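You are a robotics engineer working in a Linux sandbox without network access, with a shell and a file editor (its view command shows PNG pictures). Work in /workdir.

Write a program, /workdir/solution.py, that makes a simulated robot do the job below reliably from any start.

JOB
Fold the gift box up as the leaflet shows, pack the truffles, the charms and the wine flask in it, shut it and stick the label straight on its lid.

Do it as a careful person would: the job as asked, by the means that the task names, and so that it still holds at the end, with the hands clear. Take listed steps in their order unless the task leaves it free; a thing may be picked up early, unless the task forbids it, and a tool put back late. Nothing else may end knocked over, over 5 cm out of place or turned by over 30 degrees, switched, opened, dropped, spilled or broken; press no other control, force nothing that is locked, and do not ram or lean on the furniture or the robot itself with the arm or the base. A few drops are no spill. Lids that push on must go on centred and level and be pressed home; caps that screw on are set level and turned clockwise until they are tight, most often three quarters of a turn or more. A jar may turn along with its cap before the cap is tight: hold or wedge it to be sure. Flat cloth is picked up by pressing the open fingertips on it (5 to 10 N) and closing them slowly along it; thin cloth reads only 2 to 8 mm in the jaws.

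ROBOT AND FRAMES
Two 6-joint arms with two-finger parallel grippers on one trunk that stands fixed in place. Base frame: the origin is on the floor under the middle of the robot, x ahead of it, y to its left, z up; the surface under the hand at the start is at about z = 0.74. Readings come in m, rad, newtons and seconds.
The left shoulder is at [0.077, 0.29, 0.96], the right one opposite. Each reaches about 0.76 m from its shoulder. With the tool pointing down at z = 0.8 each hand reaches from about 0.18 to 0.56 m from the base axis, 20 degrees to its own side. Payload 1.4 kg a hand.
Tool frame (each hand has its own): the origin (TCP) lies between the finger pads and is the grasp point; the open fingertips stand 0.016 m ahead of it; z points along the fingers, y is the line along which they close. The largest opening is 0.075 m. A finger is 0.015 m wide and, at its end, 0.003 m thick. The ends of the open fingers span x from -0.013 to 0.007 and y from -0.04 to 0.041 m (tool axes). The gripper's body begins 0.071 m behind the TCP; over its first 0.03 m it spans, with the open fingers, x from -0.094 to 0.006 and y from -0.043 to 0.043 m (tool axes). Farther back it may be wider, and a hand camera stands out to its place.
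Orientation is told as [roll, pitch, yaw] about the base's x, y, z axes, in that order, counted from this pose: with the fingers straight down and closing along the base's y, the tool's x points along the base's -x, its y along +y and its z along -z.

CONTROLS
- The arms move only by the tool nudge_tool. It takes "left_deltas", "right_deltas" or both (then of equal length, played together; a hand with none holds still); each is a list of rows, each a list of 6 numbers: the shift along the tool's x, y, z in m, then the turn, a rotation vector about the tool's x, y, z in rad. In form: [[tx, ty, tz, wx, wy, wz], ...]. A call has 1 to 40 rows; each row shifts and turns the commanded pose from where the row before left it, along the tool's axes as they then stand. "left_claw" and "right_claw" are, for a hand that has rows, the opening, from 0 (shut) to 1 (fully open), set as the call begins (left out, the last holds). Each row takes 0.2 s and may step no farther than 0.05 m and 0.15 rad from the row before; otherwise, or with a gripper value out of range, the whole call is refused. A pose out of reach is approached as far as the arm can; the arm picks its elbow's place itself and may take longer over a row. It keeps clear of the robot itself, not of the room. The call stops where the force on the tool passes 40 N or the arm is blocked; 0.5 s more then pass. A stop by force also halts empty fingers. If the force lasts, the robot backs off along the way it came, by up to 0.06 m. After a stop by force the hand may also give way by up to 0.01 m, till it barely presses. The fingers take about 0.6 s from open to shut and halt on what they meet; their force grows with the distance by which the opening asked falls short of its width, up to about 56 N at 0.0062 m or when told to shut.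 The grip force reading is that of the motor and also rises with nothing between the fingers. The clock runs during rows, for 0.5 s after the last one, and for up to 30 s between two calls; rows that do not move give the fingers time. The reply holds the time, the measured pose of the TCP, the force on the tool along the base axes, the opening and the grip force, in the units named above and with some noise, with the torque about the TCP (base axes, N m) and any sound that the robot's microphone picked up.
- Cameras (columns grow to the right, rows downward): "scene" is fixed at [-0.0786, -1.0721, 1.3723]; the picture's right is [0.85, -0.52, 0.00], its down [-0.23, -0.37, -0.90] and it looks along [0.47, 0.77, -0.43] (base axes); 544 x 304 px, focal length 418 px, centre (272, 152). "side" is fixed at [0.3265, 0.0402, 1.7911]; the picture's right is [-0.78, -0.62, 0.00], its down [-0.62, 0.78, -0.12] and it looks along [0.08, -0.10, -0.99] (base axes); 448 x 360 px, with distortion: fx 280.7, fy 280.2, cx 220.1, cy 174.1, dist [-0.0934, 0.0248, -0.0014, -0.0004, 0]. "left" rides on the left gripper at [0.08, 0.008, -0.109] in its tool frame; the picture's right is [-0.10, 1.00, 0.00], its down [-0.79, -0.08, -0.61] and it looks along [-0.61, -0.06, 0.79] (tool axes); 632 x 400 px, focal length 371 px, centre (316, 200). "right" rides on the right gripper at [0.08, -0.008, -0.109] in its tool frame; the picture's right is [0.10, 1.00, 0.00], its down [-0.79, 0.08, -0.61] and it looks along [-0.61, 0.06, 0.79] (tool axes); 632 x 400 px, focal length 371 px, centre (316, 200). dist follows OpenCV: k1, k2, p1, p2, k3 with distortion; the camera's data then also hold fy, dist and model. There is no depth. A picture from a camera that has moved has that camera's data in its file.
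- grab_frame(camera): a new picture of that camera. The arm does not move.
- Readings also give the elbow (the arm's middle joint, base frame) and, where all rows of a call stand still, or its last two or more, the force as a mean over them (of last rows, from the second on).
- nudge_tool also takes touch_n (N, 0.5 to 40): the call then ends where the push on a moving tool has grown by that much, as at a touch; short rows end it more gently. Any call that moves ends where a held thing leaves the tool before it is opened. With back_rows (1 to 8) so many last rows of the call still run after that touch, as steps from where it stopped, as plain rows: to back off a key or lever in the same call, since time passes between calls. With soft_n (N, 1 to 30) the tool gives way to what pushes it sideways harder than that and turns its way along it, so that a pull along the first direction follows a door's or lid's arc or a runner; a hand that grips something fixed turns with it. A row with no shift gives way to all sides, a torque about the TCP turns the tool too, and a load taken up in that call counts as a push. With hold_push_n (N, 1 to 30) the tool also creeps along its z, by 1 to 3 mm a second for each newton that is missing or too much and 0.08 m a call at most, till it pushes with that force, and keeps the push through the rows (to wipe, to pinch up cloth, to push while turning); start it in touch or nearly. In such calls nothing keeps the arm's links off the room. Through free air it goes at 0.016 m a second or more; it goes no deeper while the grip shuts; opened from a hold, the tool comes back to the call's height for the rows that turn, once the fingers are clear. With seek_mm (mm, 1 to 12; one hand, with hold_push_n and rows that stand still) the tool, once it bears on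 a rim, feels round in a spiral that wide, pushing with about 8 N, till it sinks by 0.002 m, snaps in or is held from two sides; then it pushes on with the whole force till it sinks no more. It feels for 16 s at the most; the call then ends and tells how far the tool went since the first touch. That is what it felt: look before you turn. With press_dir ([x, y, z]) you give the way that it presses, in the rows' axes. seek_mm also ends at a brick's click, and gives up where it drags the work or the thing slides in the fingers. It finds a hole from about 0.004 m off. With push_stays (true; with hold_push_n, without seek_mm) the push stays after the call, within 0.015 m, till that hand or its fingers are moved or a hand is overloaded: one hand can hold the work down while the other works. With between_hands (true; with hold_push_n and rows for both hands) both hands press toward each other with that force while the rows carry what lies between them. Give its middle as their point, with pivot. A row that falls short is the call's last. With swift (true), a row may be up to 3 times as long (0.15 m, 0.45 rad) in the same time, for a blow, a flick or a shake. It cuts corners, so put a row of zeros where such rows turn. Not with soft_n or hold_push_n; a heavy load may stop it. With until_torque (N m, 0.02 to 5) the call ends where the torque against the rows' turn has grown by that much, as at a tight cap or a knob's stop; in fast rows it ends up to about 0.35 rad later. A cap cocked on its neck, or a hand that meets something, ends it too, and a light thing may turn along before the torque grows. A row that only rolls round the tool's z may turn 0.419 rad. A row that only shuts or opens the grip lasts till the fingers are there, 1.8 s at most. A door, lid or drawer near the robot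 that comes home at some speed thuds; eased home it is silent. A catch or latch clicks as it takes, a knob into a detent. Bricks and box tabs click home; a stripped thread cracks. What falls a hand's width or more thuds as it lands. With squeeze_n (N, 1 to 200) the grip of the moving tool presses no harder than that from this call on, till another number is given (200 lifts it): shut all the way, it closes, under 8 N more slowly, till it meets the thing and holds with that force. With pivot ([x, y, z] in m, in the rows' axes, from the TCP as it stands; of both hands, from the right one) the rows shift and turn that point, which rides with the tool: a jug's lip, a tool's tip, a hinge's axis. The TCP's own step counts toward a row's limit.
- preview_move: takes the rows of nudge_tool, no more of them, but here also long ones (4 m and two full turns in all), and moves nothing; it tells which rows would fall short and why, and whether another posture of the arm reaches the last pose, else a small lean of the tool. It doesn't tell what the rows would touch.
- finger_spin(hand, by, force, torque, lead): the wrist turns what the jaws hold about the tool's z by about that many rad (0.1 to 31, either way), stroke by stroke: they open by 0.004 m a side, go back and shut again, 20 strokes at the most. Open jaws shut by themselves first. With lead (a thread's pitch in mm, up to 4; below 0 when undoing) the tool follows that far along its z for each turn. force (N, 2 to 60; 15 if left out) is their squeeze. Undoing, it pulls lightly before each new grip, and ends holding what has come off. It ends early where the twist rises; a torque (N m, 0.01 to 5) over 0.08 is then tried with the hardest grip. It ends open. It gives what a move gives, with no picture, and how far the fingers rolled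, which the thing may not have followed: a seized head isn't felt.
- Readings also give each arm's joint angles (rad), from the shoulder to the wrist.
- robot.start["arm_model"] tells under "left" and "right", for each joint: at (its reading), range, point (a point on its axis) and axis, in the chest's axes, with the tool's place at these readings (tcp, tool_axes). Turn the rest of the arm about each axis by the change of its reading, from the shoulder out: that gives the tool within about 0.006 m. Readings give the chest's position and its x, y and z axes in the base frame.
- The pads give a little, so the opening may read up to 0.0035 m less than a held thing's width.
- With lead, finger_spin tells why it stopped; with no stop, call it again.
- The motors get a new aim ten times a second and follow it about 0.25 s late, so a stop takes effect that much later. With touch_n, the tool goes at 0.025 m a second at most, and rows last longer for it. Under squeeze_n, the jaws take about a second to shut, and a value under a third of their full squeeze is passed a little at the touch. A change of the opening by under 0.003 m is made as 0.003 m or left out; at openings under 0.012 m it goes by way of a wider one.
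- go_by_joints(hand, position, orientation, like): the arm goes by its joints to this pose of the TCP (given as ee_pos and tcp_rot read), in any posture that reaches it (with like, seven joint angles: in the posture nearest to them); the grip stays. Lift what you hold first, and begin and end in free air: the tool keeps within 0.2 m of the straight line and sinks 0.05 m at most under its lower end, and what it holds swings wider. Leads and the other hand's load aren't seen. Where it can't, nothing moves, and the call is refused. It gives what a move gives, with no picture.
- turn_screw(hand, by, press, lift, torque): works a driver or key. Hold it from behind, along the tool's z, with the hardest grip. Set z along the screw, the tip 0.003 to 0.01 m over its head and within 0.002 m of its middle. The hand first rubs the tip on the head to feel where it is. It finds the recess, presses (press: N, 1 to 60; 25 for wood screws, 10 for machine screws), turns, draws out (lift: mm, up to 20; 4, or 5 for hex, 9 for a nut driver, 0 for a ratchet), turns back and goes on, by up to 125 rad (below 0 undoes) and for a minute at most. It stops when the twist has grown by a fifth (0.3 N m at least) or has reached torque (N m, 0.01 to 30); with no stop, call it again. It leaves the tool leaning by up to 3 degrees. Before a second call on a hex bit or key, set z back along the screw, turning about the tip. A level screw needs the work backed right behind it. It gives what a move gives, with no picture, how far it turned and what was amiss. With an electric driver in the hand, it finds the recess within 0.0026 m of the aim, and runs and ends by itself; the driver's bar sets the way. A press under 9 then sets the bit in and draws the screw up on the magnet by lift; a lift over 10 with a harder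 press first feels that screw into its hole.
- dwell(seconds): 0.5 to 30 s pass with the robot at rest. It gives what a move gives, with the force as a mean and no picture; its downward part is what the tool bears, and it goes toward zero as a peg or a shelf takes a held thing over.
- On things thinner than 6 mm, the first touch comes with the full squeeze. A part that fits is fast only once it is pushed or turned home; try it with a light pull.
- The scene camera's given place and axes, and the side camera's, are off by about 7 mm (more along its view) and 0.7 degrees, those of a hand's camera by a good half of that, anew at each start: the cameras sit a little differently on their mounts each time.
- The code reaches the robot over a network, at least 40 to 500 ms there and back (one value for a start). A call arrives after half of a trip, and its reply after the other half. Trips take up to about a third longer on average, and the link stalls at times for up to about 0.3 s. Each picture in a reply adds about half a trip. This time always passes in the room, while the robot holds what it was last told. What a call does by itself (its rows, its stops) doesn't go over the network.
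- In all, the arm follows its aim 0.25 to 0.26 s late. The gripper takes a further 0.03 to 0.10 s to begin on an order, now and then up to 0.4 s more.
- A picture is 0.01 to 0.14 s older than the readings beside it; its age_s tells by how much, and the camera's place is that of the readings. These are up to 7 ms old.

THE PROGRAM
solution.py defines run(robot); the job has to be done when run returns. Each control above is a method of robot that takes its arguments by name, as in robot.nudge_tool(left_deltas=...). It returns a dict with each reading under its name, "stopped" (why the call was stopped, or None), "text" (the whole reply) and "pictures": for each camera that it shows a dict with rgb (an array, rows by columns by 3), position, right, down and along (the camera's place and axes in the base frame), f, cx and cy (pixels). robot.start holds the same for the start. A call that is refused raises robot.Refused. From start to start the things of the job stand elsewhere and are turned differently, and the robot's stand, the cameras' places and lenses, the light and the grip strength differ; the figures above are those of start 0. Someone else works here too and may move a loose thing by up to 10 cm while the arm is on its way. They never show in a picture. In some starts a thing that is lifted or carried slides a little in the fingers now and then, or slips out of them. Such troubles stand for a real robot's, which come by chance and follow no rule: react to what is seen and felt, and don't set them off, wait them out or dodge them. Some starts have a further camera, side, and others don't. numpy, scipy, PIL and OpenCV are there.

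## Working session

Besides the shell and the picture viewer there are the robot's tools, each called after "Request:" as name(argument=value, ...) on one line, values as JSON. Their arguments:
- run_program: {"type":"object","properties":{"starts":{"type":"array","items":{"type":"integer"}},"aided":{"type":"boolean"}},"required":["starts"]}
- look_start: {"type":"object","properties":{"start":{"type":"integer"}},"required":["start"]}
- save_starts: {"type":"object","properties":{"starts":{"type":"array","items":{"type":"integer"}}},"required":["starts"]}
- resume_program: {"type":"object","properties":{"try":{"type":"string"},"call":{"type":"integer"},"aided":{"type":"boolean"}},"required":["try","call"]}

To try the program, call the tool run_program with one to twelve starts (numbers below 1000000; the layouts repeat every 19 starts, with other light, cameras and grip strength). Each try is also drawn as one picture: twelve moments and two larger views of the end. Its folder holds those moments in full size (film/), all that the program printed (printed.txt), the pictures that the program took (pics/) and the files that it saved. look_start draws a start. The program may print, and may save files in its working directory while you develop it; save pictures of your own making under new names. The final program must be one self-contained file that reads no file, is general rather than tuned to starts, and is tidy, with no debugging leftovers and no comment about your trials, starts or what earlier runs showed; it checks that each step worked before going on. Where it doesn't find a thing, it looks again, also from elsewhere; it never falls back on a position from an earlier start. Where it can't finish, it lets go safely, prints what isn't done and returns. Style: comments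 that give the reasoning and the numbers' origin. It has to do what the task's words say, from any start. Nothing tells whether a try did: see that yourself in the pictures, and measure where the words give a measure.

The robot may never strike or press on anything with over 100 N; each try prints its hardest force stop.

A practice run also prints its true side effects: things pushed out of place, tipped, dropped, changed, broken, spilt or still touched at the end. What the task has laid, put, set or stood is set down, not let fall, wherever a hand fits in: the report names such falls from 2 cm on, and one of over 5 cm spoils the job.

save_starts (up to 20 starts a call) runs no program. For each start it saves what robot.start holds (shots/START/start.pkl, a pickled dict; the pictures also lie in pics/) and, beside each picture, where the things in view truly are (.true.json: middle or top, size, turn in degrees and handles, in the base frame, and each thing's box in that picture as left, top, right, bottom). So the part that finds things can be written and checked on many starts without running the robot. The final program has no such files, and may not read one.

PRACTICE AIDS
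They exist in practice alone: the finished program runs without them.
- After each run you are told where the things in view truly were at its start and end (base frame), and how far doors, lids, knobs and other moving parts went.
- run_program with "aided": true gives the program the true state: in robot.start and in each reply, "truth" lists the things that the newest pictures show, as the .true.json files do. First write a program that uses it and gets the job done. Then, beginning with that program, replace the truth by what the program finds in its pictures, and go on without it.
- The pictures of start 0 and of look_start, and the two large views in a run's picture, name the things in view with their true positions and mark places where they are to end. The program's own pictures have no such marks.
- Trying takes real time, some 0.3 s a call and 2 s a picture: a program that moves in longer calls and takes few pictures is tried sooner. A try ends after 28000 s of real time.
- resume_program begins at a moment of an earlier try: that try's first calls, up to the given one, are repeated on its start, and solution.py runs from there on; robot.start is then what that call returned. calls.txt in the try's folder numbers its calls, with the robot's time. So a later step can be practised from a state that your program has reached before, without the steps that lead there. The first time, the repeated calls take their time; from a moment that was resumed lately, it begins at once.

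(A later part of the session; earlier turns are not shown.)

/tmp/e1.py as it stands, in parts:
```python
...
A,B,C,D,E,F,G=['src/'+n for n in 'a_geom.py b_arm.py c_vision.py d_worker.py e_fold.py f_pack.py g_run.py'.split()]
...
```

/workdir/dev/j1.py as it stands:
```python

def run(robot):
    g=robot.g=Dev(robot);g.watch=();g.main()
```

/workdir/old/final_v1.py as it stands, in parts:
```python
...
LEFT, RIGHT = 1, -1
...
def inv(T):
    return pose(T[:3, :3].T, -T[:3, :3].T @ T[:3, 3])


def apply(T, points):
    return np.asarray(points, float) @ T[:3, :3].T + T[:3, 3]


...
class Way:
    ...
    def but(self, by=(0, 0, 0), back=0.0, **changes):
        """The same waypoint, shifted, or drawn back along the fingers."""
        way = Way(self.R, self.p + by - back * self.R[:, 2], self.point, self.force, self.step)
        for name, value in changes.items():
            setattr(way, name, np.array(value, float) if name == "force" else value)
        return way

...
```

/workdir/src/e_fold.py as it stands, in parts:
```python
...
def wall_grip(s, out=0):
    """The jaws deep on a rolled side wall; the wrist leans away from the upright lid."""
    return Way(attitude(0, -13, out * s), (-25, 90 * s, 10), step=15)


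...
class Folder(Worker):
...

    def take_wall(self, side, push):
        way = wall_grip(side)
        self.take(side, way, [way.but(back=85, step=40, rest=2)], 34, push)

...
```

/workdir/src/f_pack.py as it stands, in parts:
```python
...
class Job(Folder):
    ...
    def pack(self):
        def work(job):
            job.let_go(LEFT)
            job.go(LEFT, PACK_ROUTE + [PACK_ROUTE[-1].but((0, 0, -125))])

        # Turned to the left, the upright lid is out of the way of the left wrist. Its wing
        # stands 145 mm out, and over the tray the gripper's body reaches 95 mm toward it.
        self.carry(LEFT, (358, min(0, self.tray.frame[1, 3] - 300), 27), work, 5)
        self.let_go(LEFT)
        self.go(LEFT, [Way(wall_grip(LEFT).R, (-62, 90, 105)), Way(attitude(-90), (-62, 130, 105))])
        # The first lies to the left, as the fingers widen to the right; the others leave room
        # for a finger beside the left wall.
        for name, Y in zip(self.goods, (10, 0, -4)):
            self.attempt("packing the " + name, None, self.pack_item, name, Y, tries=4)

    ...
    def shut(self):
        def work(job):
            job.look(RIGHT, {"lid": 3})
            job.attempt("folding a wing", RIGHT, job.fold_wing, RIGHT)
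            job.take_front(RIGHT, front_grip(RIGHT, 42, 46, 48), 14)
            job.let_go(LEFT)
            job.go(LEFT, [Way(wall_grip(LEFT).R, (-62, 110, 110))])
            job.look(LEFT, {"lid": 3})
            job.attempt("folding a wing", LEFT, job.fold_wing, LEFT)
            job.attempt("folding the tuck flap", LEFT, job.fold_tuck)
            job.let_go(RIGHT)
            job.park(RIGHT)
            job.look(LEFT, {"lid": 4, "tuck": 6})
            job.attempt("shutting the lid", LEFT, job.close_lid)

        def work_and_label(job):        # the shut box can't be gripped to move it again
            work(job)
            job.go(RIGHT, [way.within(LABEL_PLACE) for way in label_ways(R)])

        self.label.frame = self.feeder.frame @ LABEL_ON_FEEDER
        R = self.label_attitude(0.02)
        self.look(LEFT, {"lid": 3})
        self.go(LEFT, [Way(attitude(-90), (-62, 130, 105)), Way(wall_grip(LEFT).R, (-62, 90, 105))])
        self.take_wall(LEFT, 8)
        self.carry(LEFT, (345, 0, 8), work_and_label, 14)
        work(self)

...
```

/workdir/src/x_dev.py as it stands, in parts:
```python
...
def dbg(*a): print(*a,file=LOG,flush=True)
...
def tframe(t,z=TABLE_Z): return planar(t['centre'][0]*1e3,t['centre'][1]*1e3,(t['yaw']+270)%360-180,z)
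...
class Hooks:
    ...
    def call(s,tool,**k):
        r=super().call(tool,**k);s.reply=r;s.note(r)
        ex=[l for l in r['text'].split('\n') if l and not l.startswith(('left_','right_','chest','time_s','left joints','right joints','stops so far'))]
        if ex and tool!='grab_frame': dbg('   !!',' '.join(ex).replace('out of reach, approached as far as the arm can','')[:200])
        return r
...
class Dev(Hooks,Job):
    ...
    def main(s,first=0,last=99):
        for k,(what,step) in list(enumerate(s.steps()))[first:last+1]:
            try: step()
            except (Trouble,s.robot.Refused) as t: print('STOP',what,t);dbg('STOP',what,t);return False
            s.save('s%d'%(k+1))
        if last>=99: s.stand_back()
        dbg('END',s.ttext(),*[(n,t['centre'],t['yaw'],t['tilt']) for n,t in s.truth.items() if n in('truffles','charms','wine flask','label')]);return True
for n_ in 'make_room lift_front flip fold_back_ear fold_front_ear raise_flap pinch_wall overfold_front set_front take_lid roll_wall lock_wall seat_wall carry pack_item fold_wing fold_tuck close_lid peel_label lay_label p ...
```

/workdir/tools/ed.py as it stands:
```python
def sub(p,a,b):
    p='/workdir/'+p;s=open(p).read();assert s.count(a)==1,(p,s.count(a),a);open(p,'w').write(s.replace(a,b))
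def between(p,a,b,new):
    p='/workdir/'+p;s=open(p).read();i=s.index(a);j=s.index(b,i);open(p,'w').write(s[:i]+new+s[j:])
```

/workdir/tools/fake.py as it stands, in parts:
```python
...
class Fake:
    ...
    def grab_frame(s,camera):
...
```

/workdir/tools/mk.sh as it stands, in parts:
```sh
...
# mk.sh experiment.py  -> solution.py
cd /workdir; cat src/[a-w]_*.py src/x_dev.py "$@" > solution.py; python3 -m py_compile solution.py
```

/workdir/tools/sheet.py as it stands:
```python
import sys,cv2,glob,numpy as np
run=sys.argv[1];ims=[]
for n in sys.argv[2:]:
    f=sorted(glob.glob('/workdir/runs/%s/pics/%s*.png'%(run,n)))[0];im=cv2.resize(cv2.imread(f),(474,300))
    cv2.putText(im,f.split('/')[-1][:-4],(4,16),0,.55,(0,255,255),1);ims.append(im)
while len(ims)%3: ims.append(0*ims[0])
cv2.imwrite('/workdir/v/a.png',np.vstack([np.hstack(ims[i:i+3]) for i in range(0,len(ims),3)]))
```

View /workdir/v/a.png

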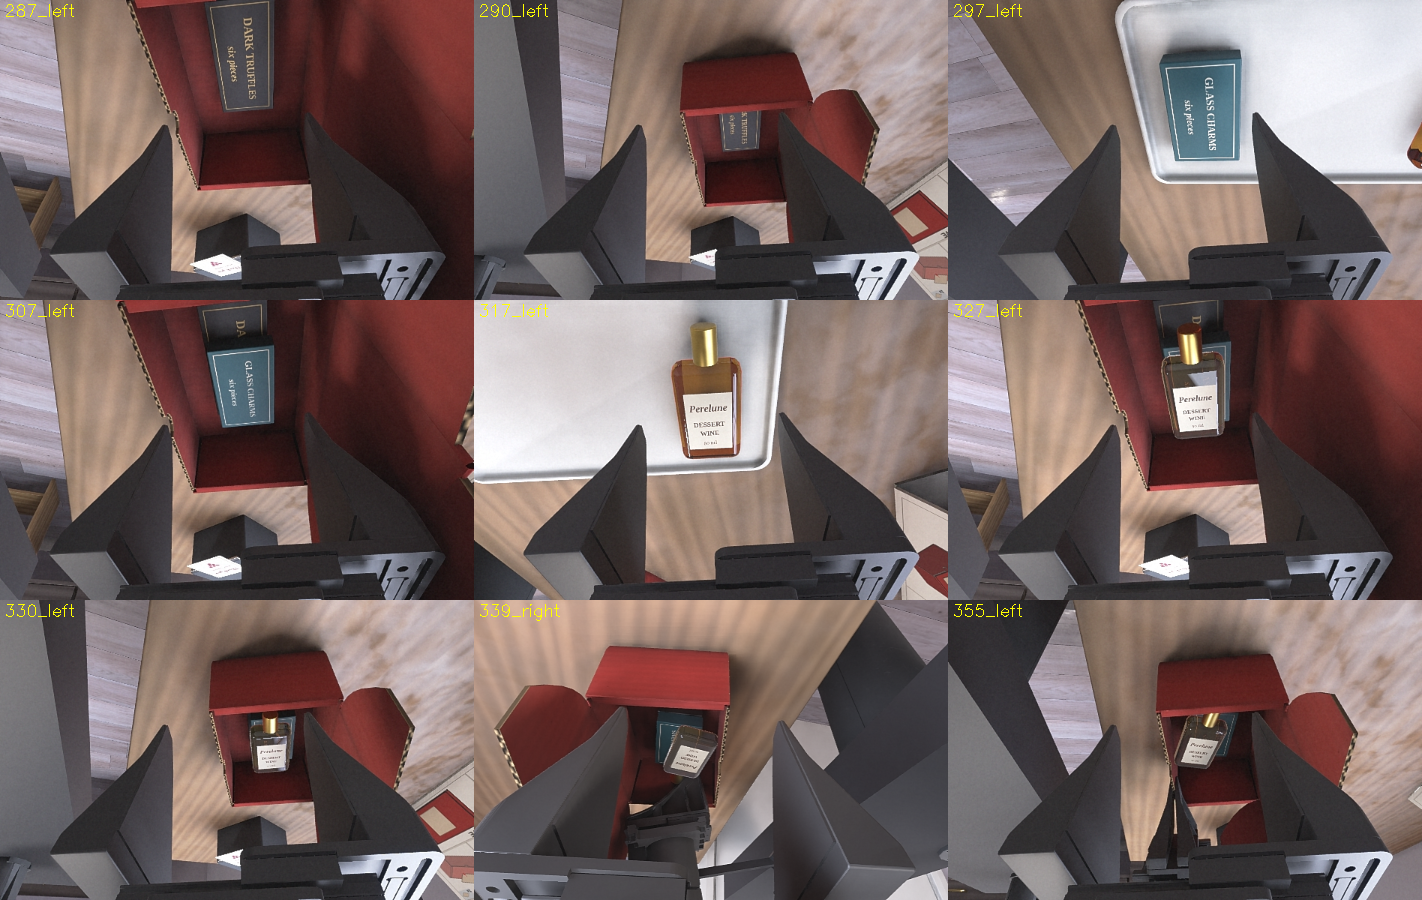

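```bash
cd /workdir; cat > tools/inbox.py <<'EOF'
import sys,cv2,glob,json,numpy as np
ims=[]
for run in sys.argv[1:]:
    fs=sorted(glob.glob('/workdir/runs/%s/pics/*_left.png'%run));hit=[]
    for f in fs:
        n=int(f.split('/')[-1][:3])
        if not glob.glob('/workdir/runs/%s/pics/%03d_scene.png'%(run,n+1)) and glob.glob('/workdir/runs/%s/pics/%03d_scene.png'%(run,n-5)) and n>250: hit.append(f)
    f=hit[-1];im=cv2.resize(cv2.imread(f),(474,300));cv2.putText(im,run+' '+f.split('/')[-1][:3],(4,16),0,.55,(0,255,255),1);ims.append(im)
while len(ims)%3: ims.append(0*ims[0])
cv2.imwrite('/workdir/v/a.png',np.vstack([np.hstack(ims[i:i+3]) for i in range(0,len(ims),3)]))
EOF
python3 tools/inbox.py 129_start220 129_start218 129_start216 129_start217 129_start222 129_start210
```

```text
(no output)
```

View /workdir/v/a.png

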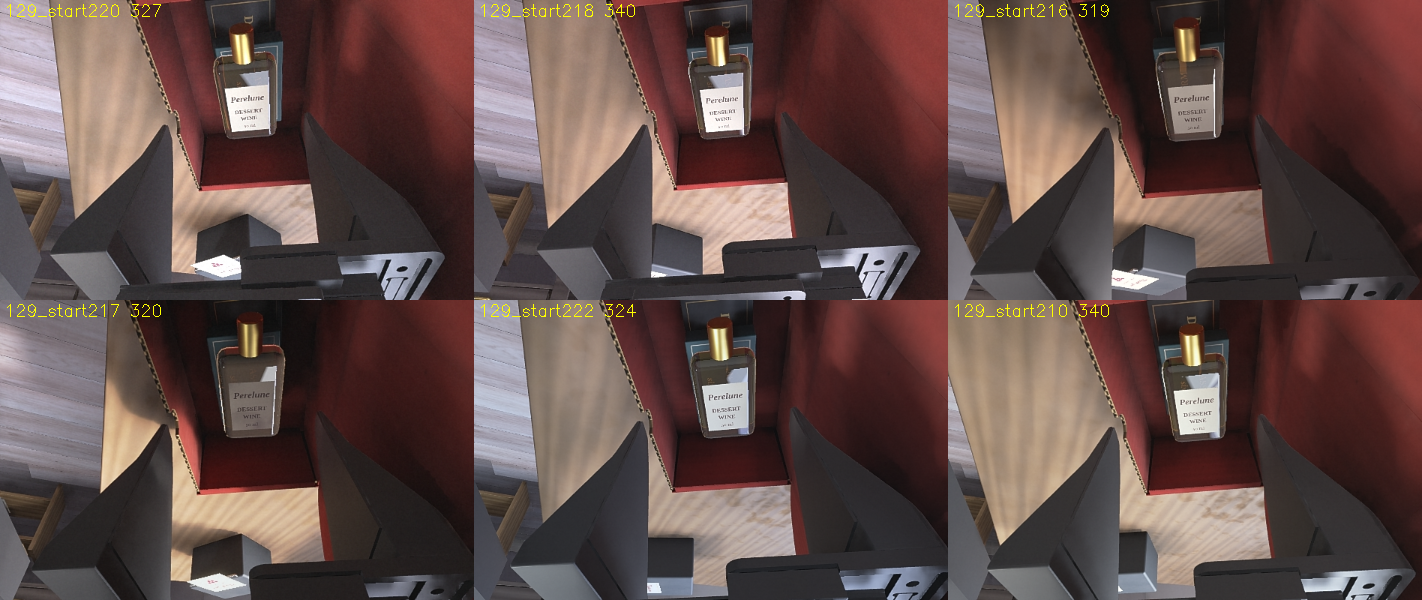

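```bash
cd /workdir; cat > dev/peek.py <<'EOF'
import numpy as np
def run(robot):
    s=robot.start;print({k:np.round(s[k],3).tolist() for k in('left_ee_pos','left_force','left_width') if k in s})
    T={}
    for c in('scene','left','right'):
        for t in robot.grab_frame(camera=c).get('truth') or []: T[t['name']]=t
    for n in('gift box','truffles','charms','wine flask'):
        if n in T: print(n,T[n]['centre'],T[n]['yaw'],T[n]['tilt'])
EOF
cp dev/peek.py solution.py
```

```text
(no output)
```

Request:
resume_program(try="129_start220", call=302, aided=true)

```text
start 220: the program ran to its end; ended at 629 s after 3 calls; force stops 0; side effects: gift box left side is still touched; gift box left inner is still touched; picture: runs/130_start220/film.png
truly, at the start (base frame, m): gift box middle [0.414, -0.035, 0.741], turned -122.0 degrees; truffles middle [0.423, 0.36, 0.753], turned -98.0 degrees; gift box inside top [0.418, -0.037, 0.743], turned -122.0 degrees; charms middle [0.339, 0.372, 0.753], turned -98.0 degrees; wine flask middle [0.507, 0.347, 0.755], turned -8.0 degrees; label middle [0.447, -0.317, 0.815], turned -121.0 degrees; label feeder middle [0.484, -0.339, 0.777], turned -121.0 degrees; gift box right inner wall middle [0.307, -0.21, 0.741], turned to 0.0 degrees (shut 90.0, open 0.0); gift box right wall top middle [0.327, -0.178, 0.741], turned to 0.0 degrees (shut 90.0, open 0.0); gift tray middle [0.423, 0.36, 0.746], turned -98.0 degrees; gift box right back ear middle [0.431, -0.18, 0.741], turned to 0.0 degrees (shut 90.0, open 0.0); gift box right outer wall middle [0.347, -0.144, 0.741], turned to -0.0 degrees (shut 90.0, open 0.0); gift box right lid wing middle [0.513, -0.222, 0.741], turned to 0.0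 degrees (shut 90.0, open 0.0); gift box right front ear middle [0.277, -0.085, 0.741], turned to -0.0 degrees (shut 90.0, open 0.0)
truly, at the end (base frame, m): gift box middle [0.362, -0.003, 0.742], turned -63.0 degrees; truffles middle [0.346, 0.017, 0.751], turned -68.0 degrees; gift box inside top [0.366, -0.001, 0.743], turned -63.0 degrees; charms middle [0.351, 0.006, 0.768], turned -71.0 degrees; wine flask middle [0.336, 0.009, 0.786], turned 9.0 degrees; label middle [0.447, -0.317, 0.815], turned -121.0 degrees; gift box left front ear middle [0.294, 0.063, 0.776], turned to 89.5 degrees (shut 90.0, open 0.0); gift box left inner wall middle [0.323, 0.075, 0.777], turned to 87.2 degrees (shut 90.0, open 0.0); gift box left outer wall middle [0.321, 0.08, 0.777], turned to 89.9 degrees (shut 90.0, open 0.0); gift box left wall top middle [0.322, 0.077, 0.812], turned to 93.3 degrees (shut 90.0, open 0.0); gift box left back ear middle [0.35, 0.092, 0.776], turned to 89.5 degrees (shut 90.0, open 0.0); gift box front wall middle [0.311, -0.029, 0.777], turned to 89.2 degrees (shut 90.0, open 0.0); gift box back wall middle [0.413, 0.022, 0.777], turned to 89.1 degrees (shut 90.0, open 0.0); gift box left lid wing middle [0.368, 0.121, 0.867], turned to -1.3 degrees (shut 90.0, open 0.0); gift box lid middle [0.416, 0.024, 0.867], turned to -1.4 degrees (shut 90.0, open 0.0); gift box right inner wall middle [0.401, -0.08, 0.777], turned to 86.0 degrees (shut 90.0, open 0.0)
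truly, parts that move: gift box right inner wall turns from 90 (shut) to 0 (open) degrees: 0 at the start, -0.1 to 105.7 on the way, 86 at the end; gift box right wall top turns from 90 (shut) to 0 (open) degrees: 0 at the start, 0 to 99.3 on the way, 93.4 at the end; gift box right back ear turns from 90 (shut) to 0 (open) degrees: 0 at the start, -1.6 to 144 on the way, 89.5 at the end; gift box right outer wall turns from 90 (shut) to 0 (open) degrees: -0 at the start, -4 to 90.4 on the way, 89.6 at the end; gift box right lid wing turns from 90 (shut) to 0 (open) degrees: 0 at the start, -1.3 to 0.4 on the way, -0.6 at the end; gift box right front ear turns from 90 (shut) to 0 (open) degrees: -0 at the start, -34.2 to 146.2 on the way, 89.5 at the end; gift box left front ear turns from 90 (shut) to 0 (open) degrees: -0 at the start, -32.6 to 148.6 on the way, 89.5 at the end; gift box left inner wall turns from 90 (shut) to 0 (open) degrees: 0 at the start, -0.1 to 110.9 on the way, 87.2 at the end
{'left_ee_pos': [0.292, 0.056, 0.775], 'left_force': [-0.6, 1.8, 27.4], 'left_width': 0.008}
gift box [0.362, -0.003, 0.742] -63.0 0
truffles [0.346, 0.017, 0.751] -68.0 0
charms [0.351, 0.006, 0.768] -71.0 0
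wine flask [0.336, 0.009, 0.786] 9.0 0
```

```bash
cd /workdir; cp old/final_v1.py solution.py; cat > tools/ends.py <<'EOF'
import sys,cv2,glob,numpy as np
ims=[]
for d in sorted(glob.glob('/workdir/runs/%s_*'%sys.argv[1])):
    f=sorted(glob.glob(d+'/pics/*_right.png'))[-1];im=cv2.imread(f)[:300,150:500]
    s=cv2.imread(sorted(glob.glob(d+'/pics/*_scene.png'))[-1]).astype(int);m=(s[...,2]>1.8*s[...,1]+10)[:, :330];m[:120]=0
    y,x=np.nonzero(m);x,y=int(np.median(x)),int(np.median(y));c=cv2.resize(s[y-25:y+25,x-44:x+44].astype(np.uint8),(350,200),interpolation=cv2.INTER_CUBIC)
    im=np.vstack([im,c]);cv2.putText(im,d.split('start')[-1],(4,16),0,.55,(0,255,255),1);ims.append(cv2.resize(im,None,fx=.8,fy=.8,interpolation=cv2.INTER_AREA))
n=5 if len(ims)<=10 else 6
while len(ims)%n: ims.append(0*ims[0])
cv2.imwrite('/workdir/v/a.png',np.vstack([np.hstack(ims[i:i+n]) for i in range(0,len(ims),n)]))
EOF
python3 tools/ends.py 129
```

```text
(no output)
```

View /workdir/v/a.png

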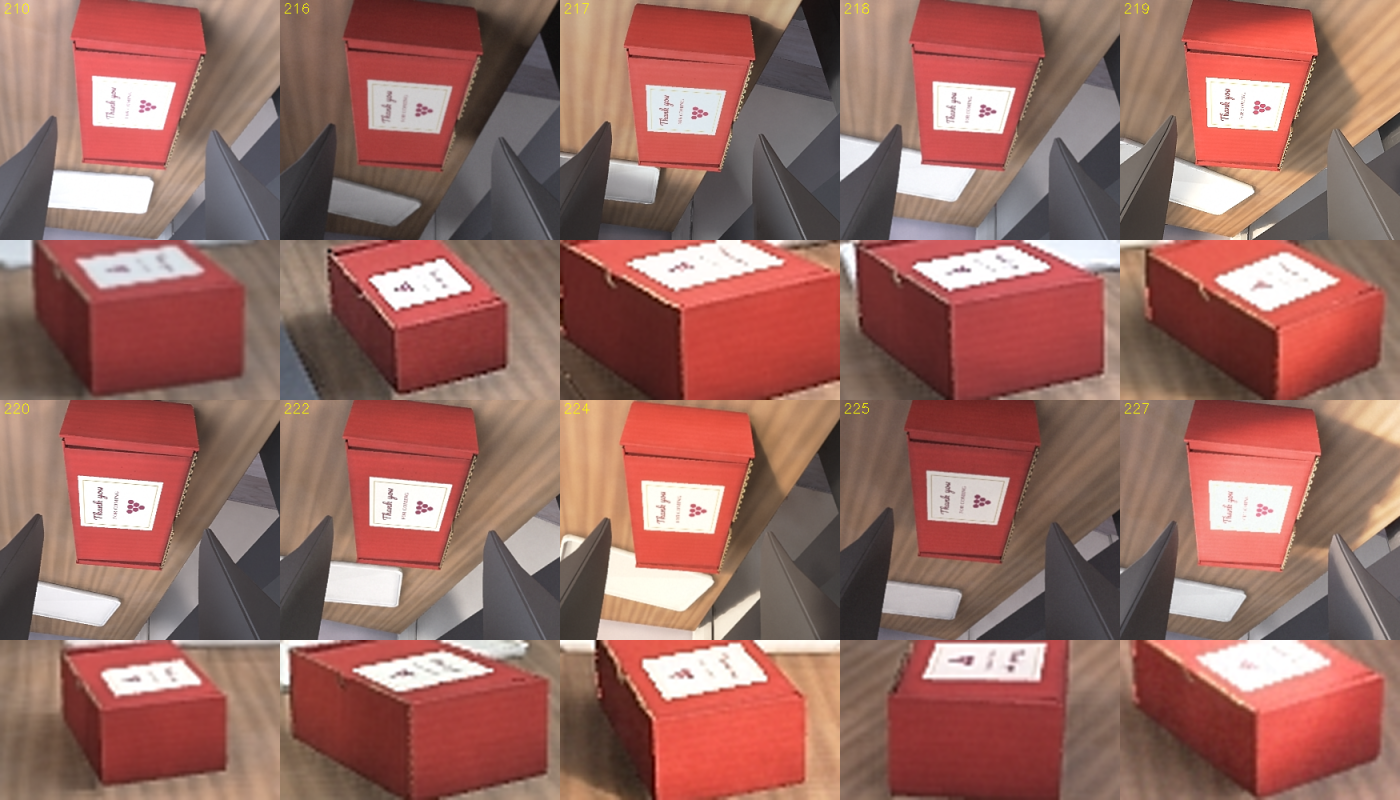

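```bash
cd /workdir; PYTHONPATH=tools python3 - <<'EOF'
from ed import *
E,F='src/e_fold.py','src/f_pack.py'
sub(E,'''    def take_wall(self, side, push):
        way = wall_grip(side)
''','''    def take_wall(self, side, push, above=0):
        way = wall_grip(side).but((0, 0, above))
''')
sub(F,'''        self.take_wall(LEFT, 8)
''','''        self.take_wall(LEFT, 8, above=16)       # the fingertip stays over the truffles' end
''')
sub(F,'zip(self.goods, (10, 0, -4))','zip(self.goods, (5, 0, -8))')
sub('src/x_dev.py','''        if ex and tool!='grab_frame':''','''        for h,A in s.arm.items():
            if tool!='grab_frame' and np.linalg.norm(A.felt)>30 and getattr(s,'stage','')!='lock_wall': dbg('   FF c%d'%(s.base+s.robot._n-1),getattr(s,'stage',''),'LR'[h<0],A.felt.round().astype(int))
        if ex and tool!='grab_frame':''')
sub('src/x_dev.py','''*[(n,t['centre'],t['yaw'],t['tilt']) for n,t in s.truth.items() if n in('truffles','charms','wine flask','label')])''',
 '''*['%s%s'%(n[0],np.r_[apply(inv(tframe(s.truth['gift box'])),1e3*np.array(t['centre'])),(t['yaw']-s.truth['gift box']['yaw']+45)%90-45,t['tilt']].round().astype(int).tolist()) for n,t in sorted(s.truth.items()) if n in('truffles','charms','wine flask','label')])''')
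EOF
cat > tools/t.sh <<'EOF'
#!/bin/sh
# troubles of a batch: tools/t.sh 116
for d in /workdir/runs/$1_*; do echo "== $(basename $d) $(grep -a '^END' $d/dbg.txt | sed 's/.* \(L[=~][0-9]*\) \(T[=~][0-9]*\).*box([^)]*)/\1 \2/' | tr -d ,)"; grep -a "TROUBLE\|!!\|STOP\|nomatch\|moved True\|inbox False\|FF" $d/dbg.txt | grep -av "!! heard: click, click$\|!! heard: click$" | sed 's/(the readings are.*//; s/the force on the tool passed its limit at//; s/|.*box(/| box(/; s/; the commanded.*//' | cut -c1-${2:-150}; done
EOF
tools/mk.sh dev/j1.py
```

```text
(no output)
```

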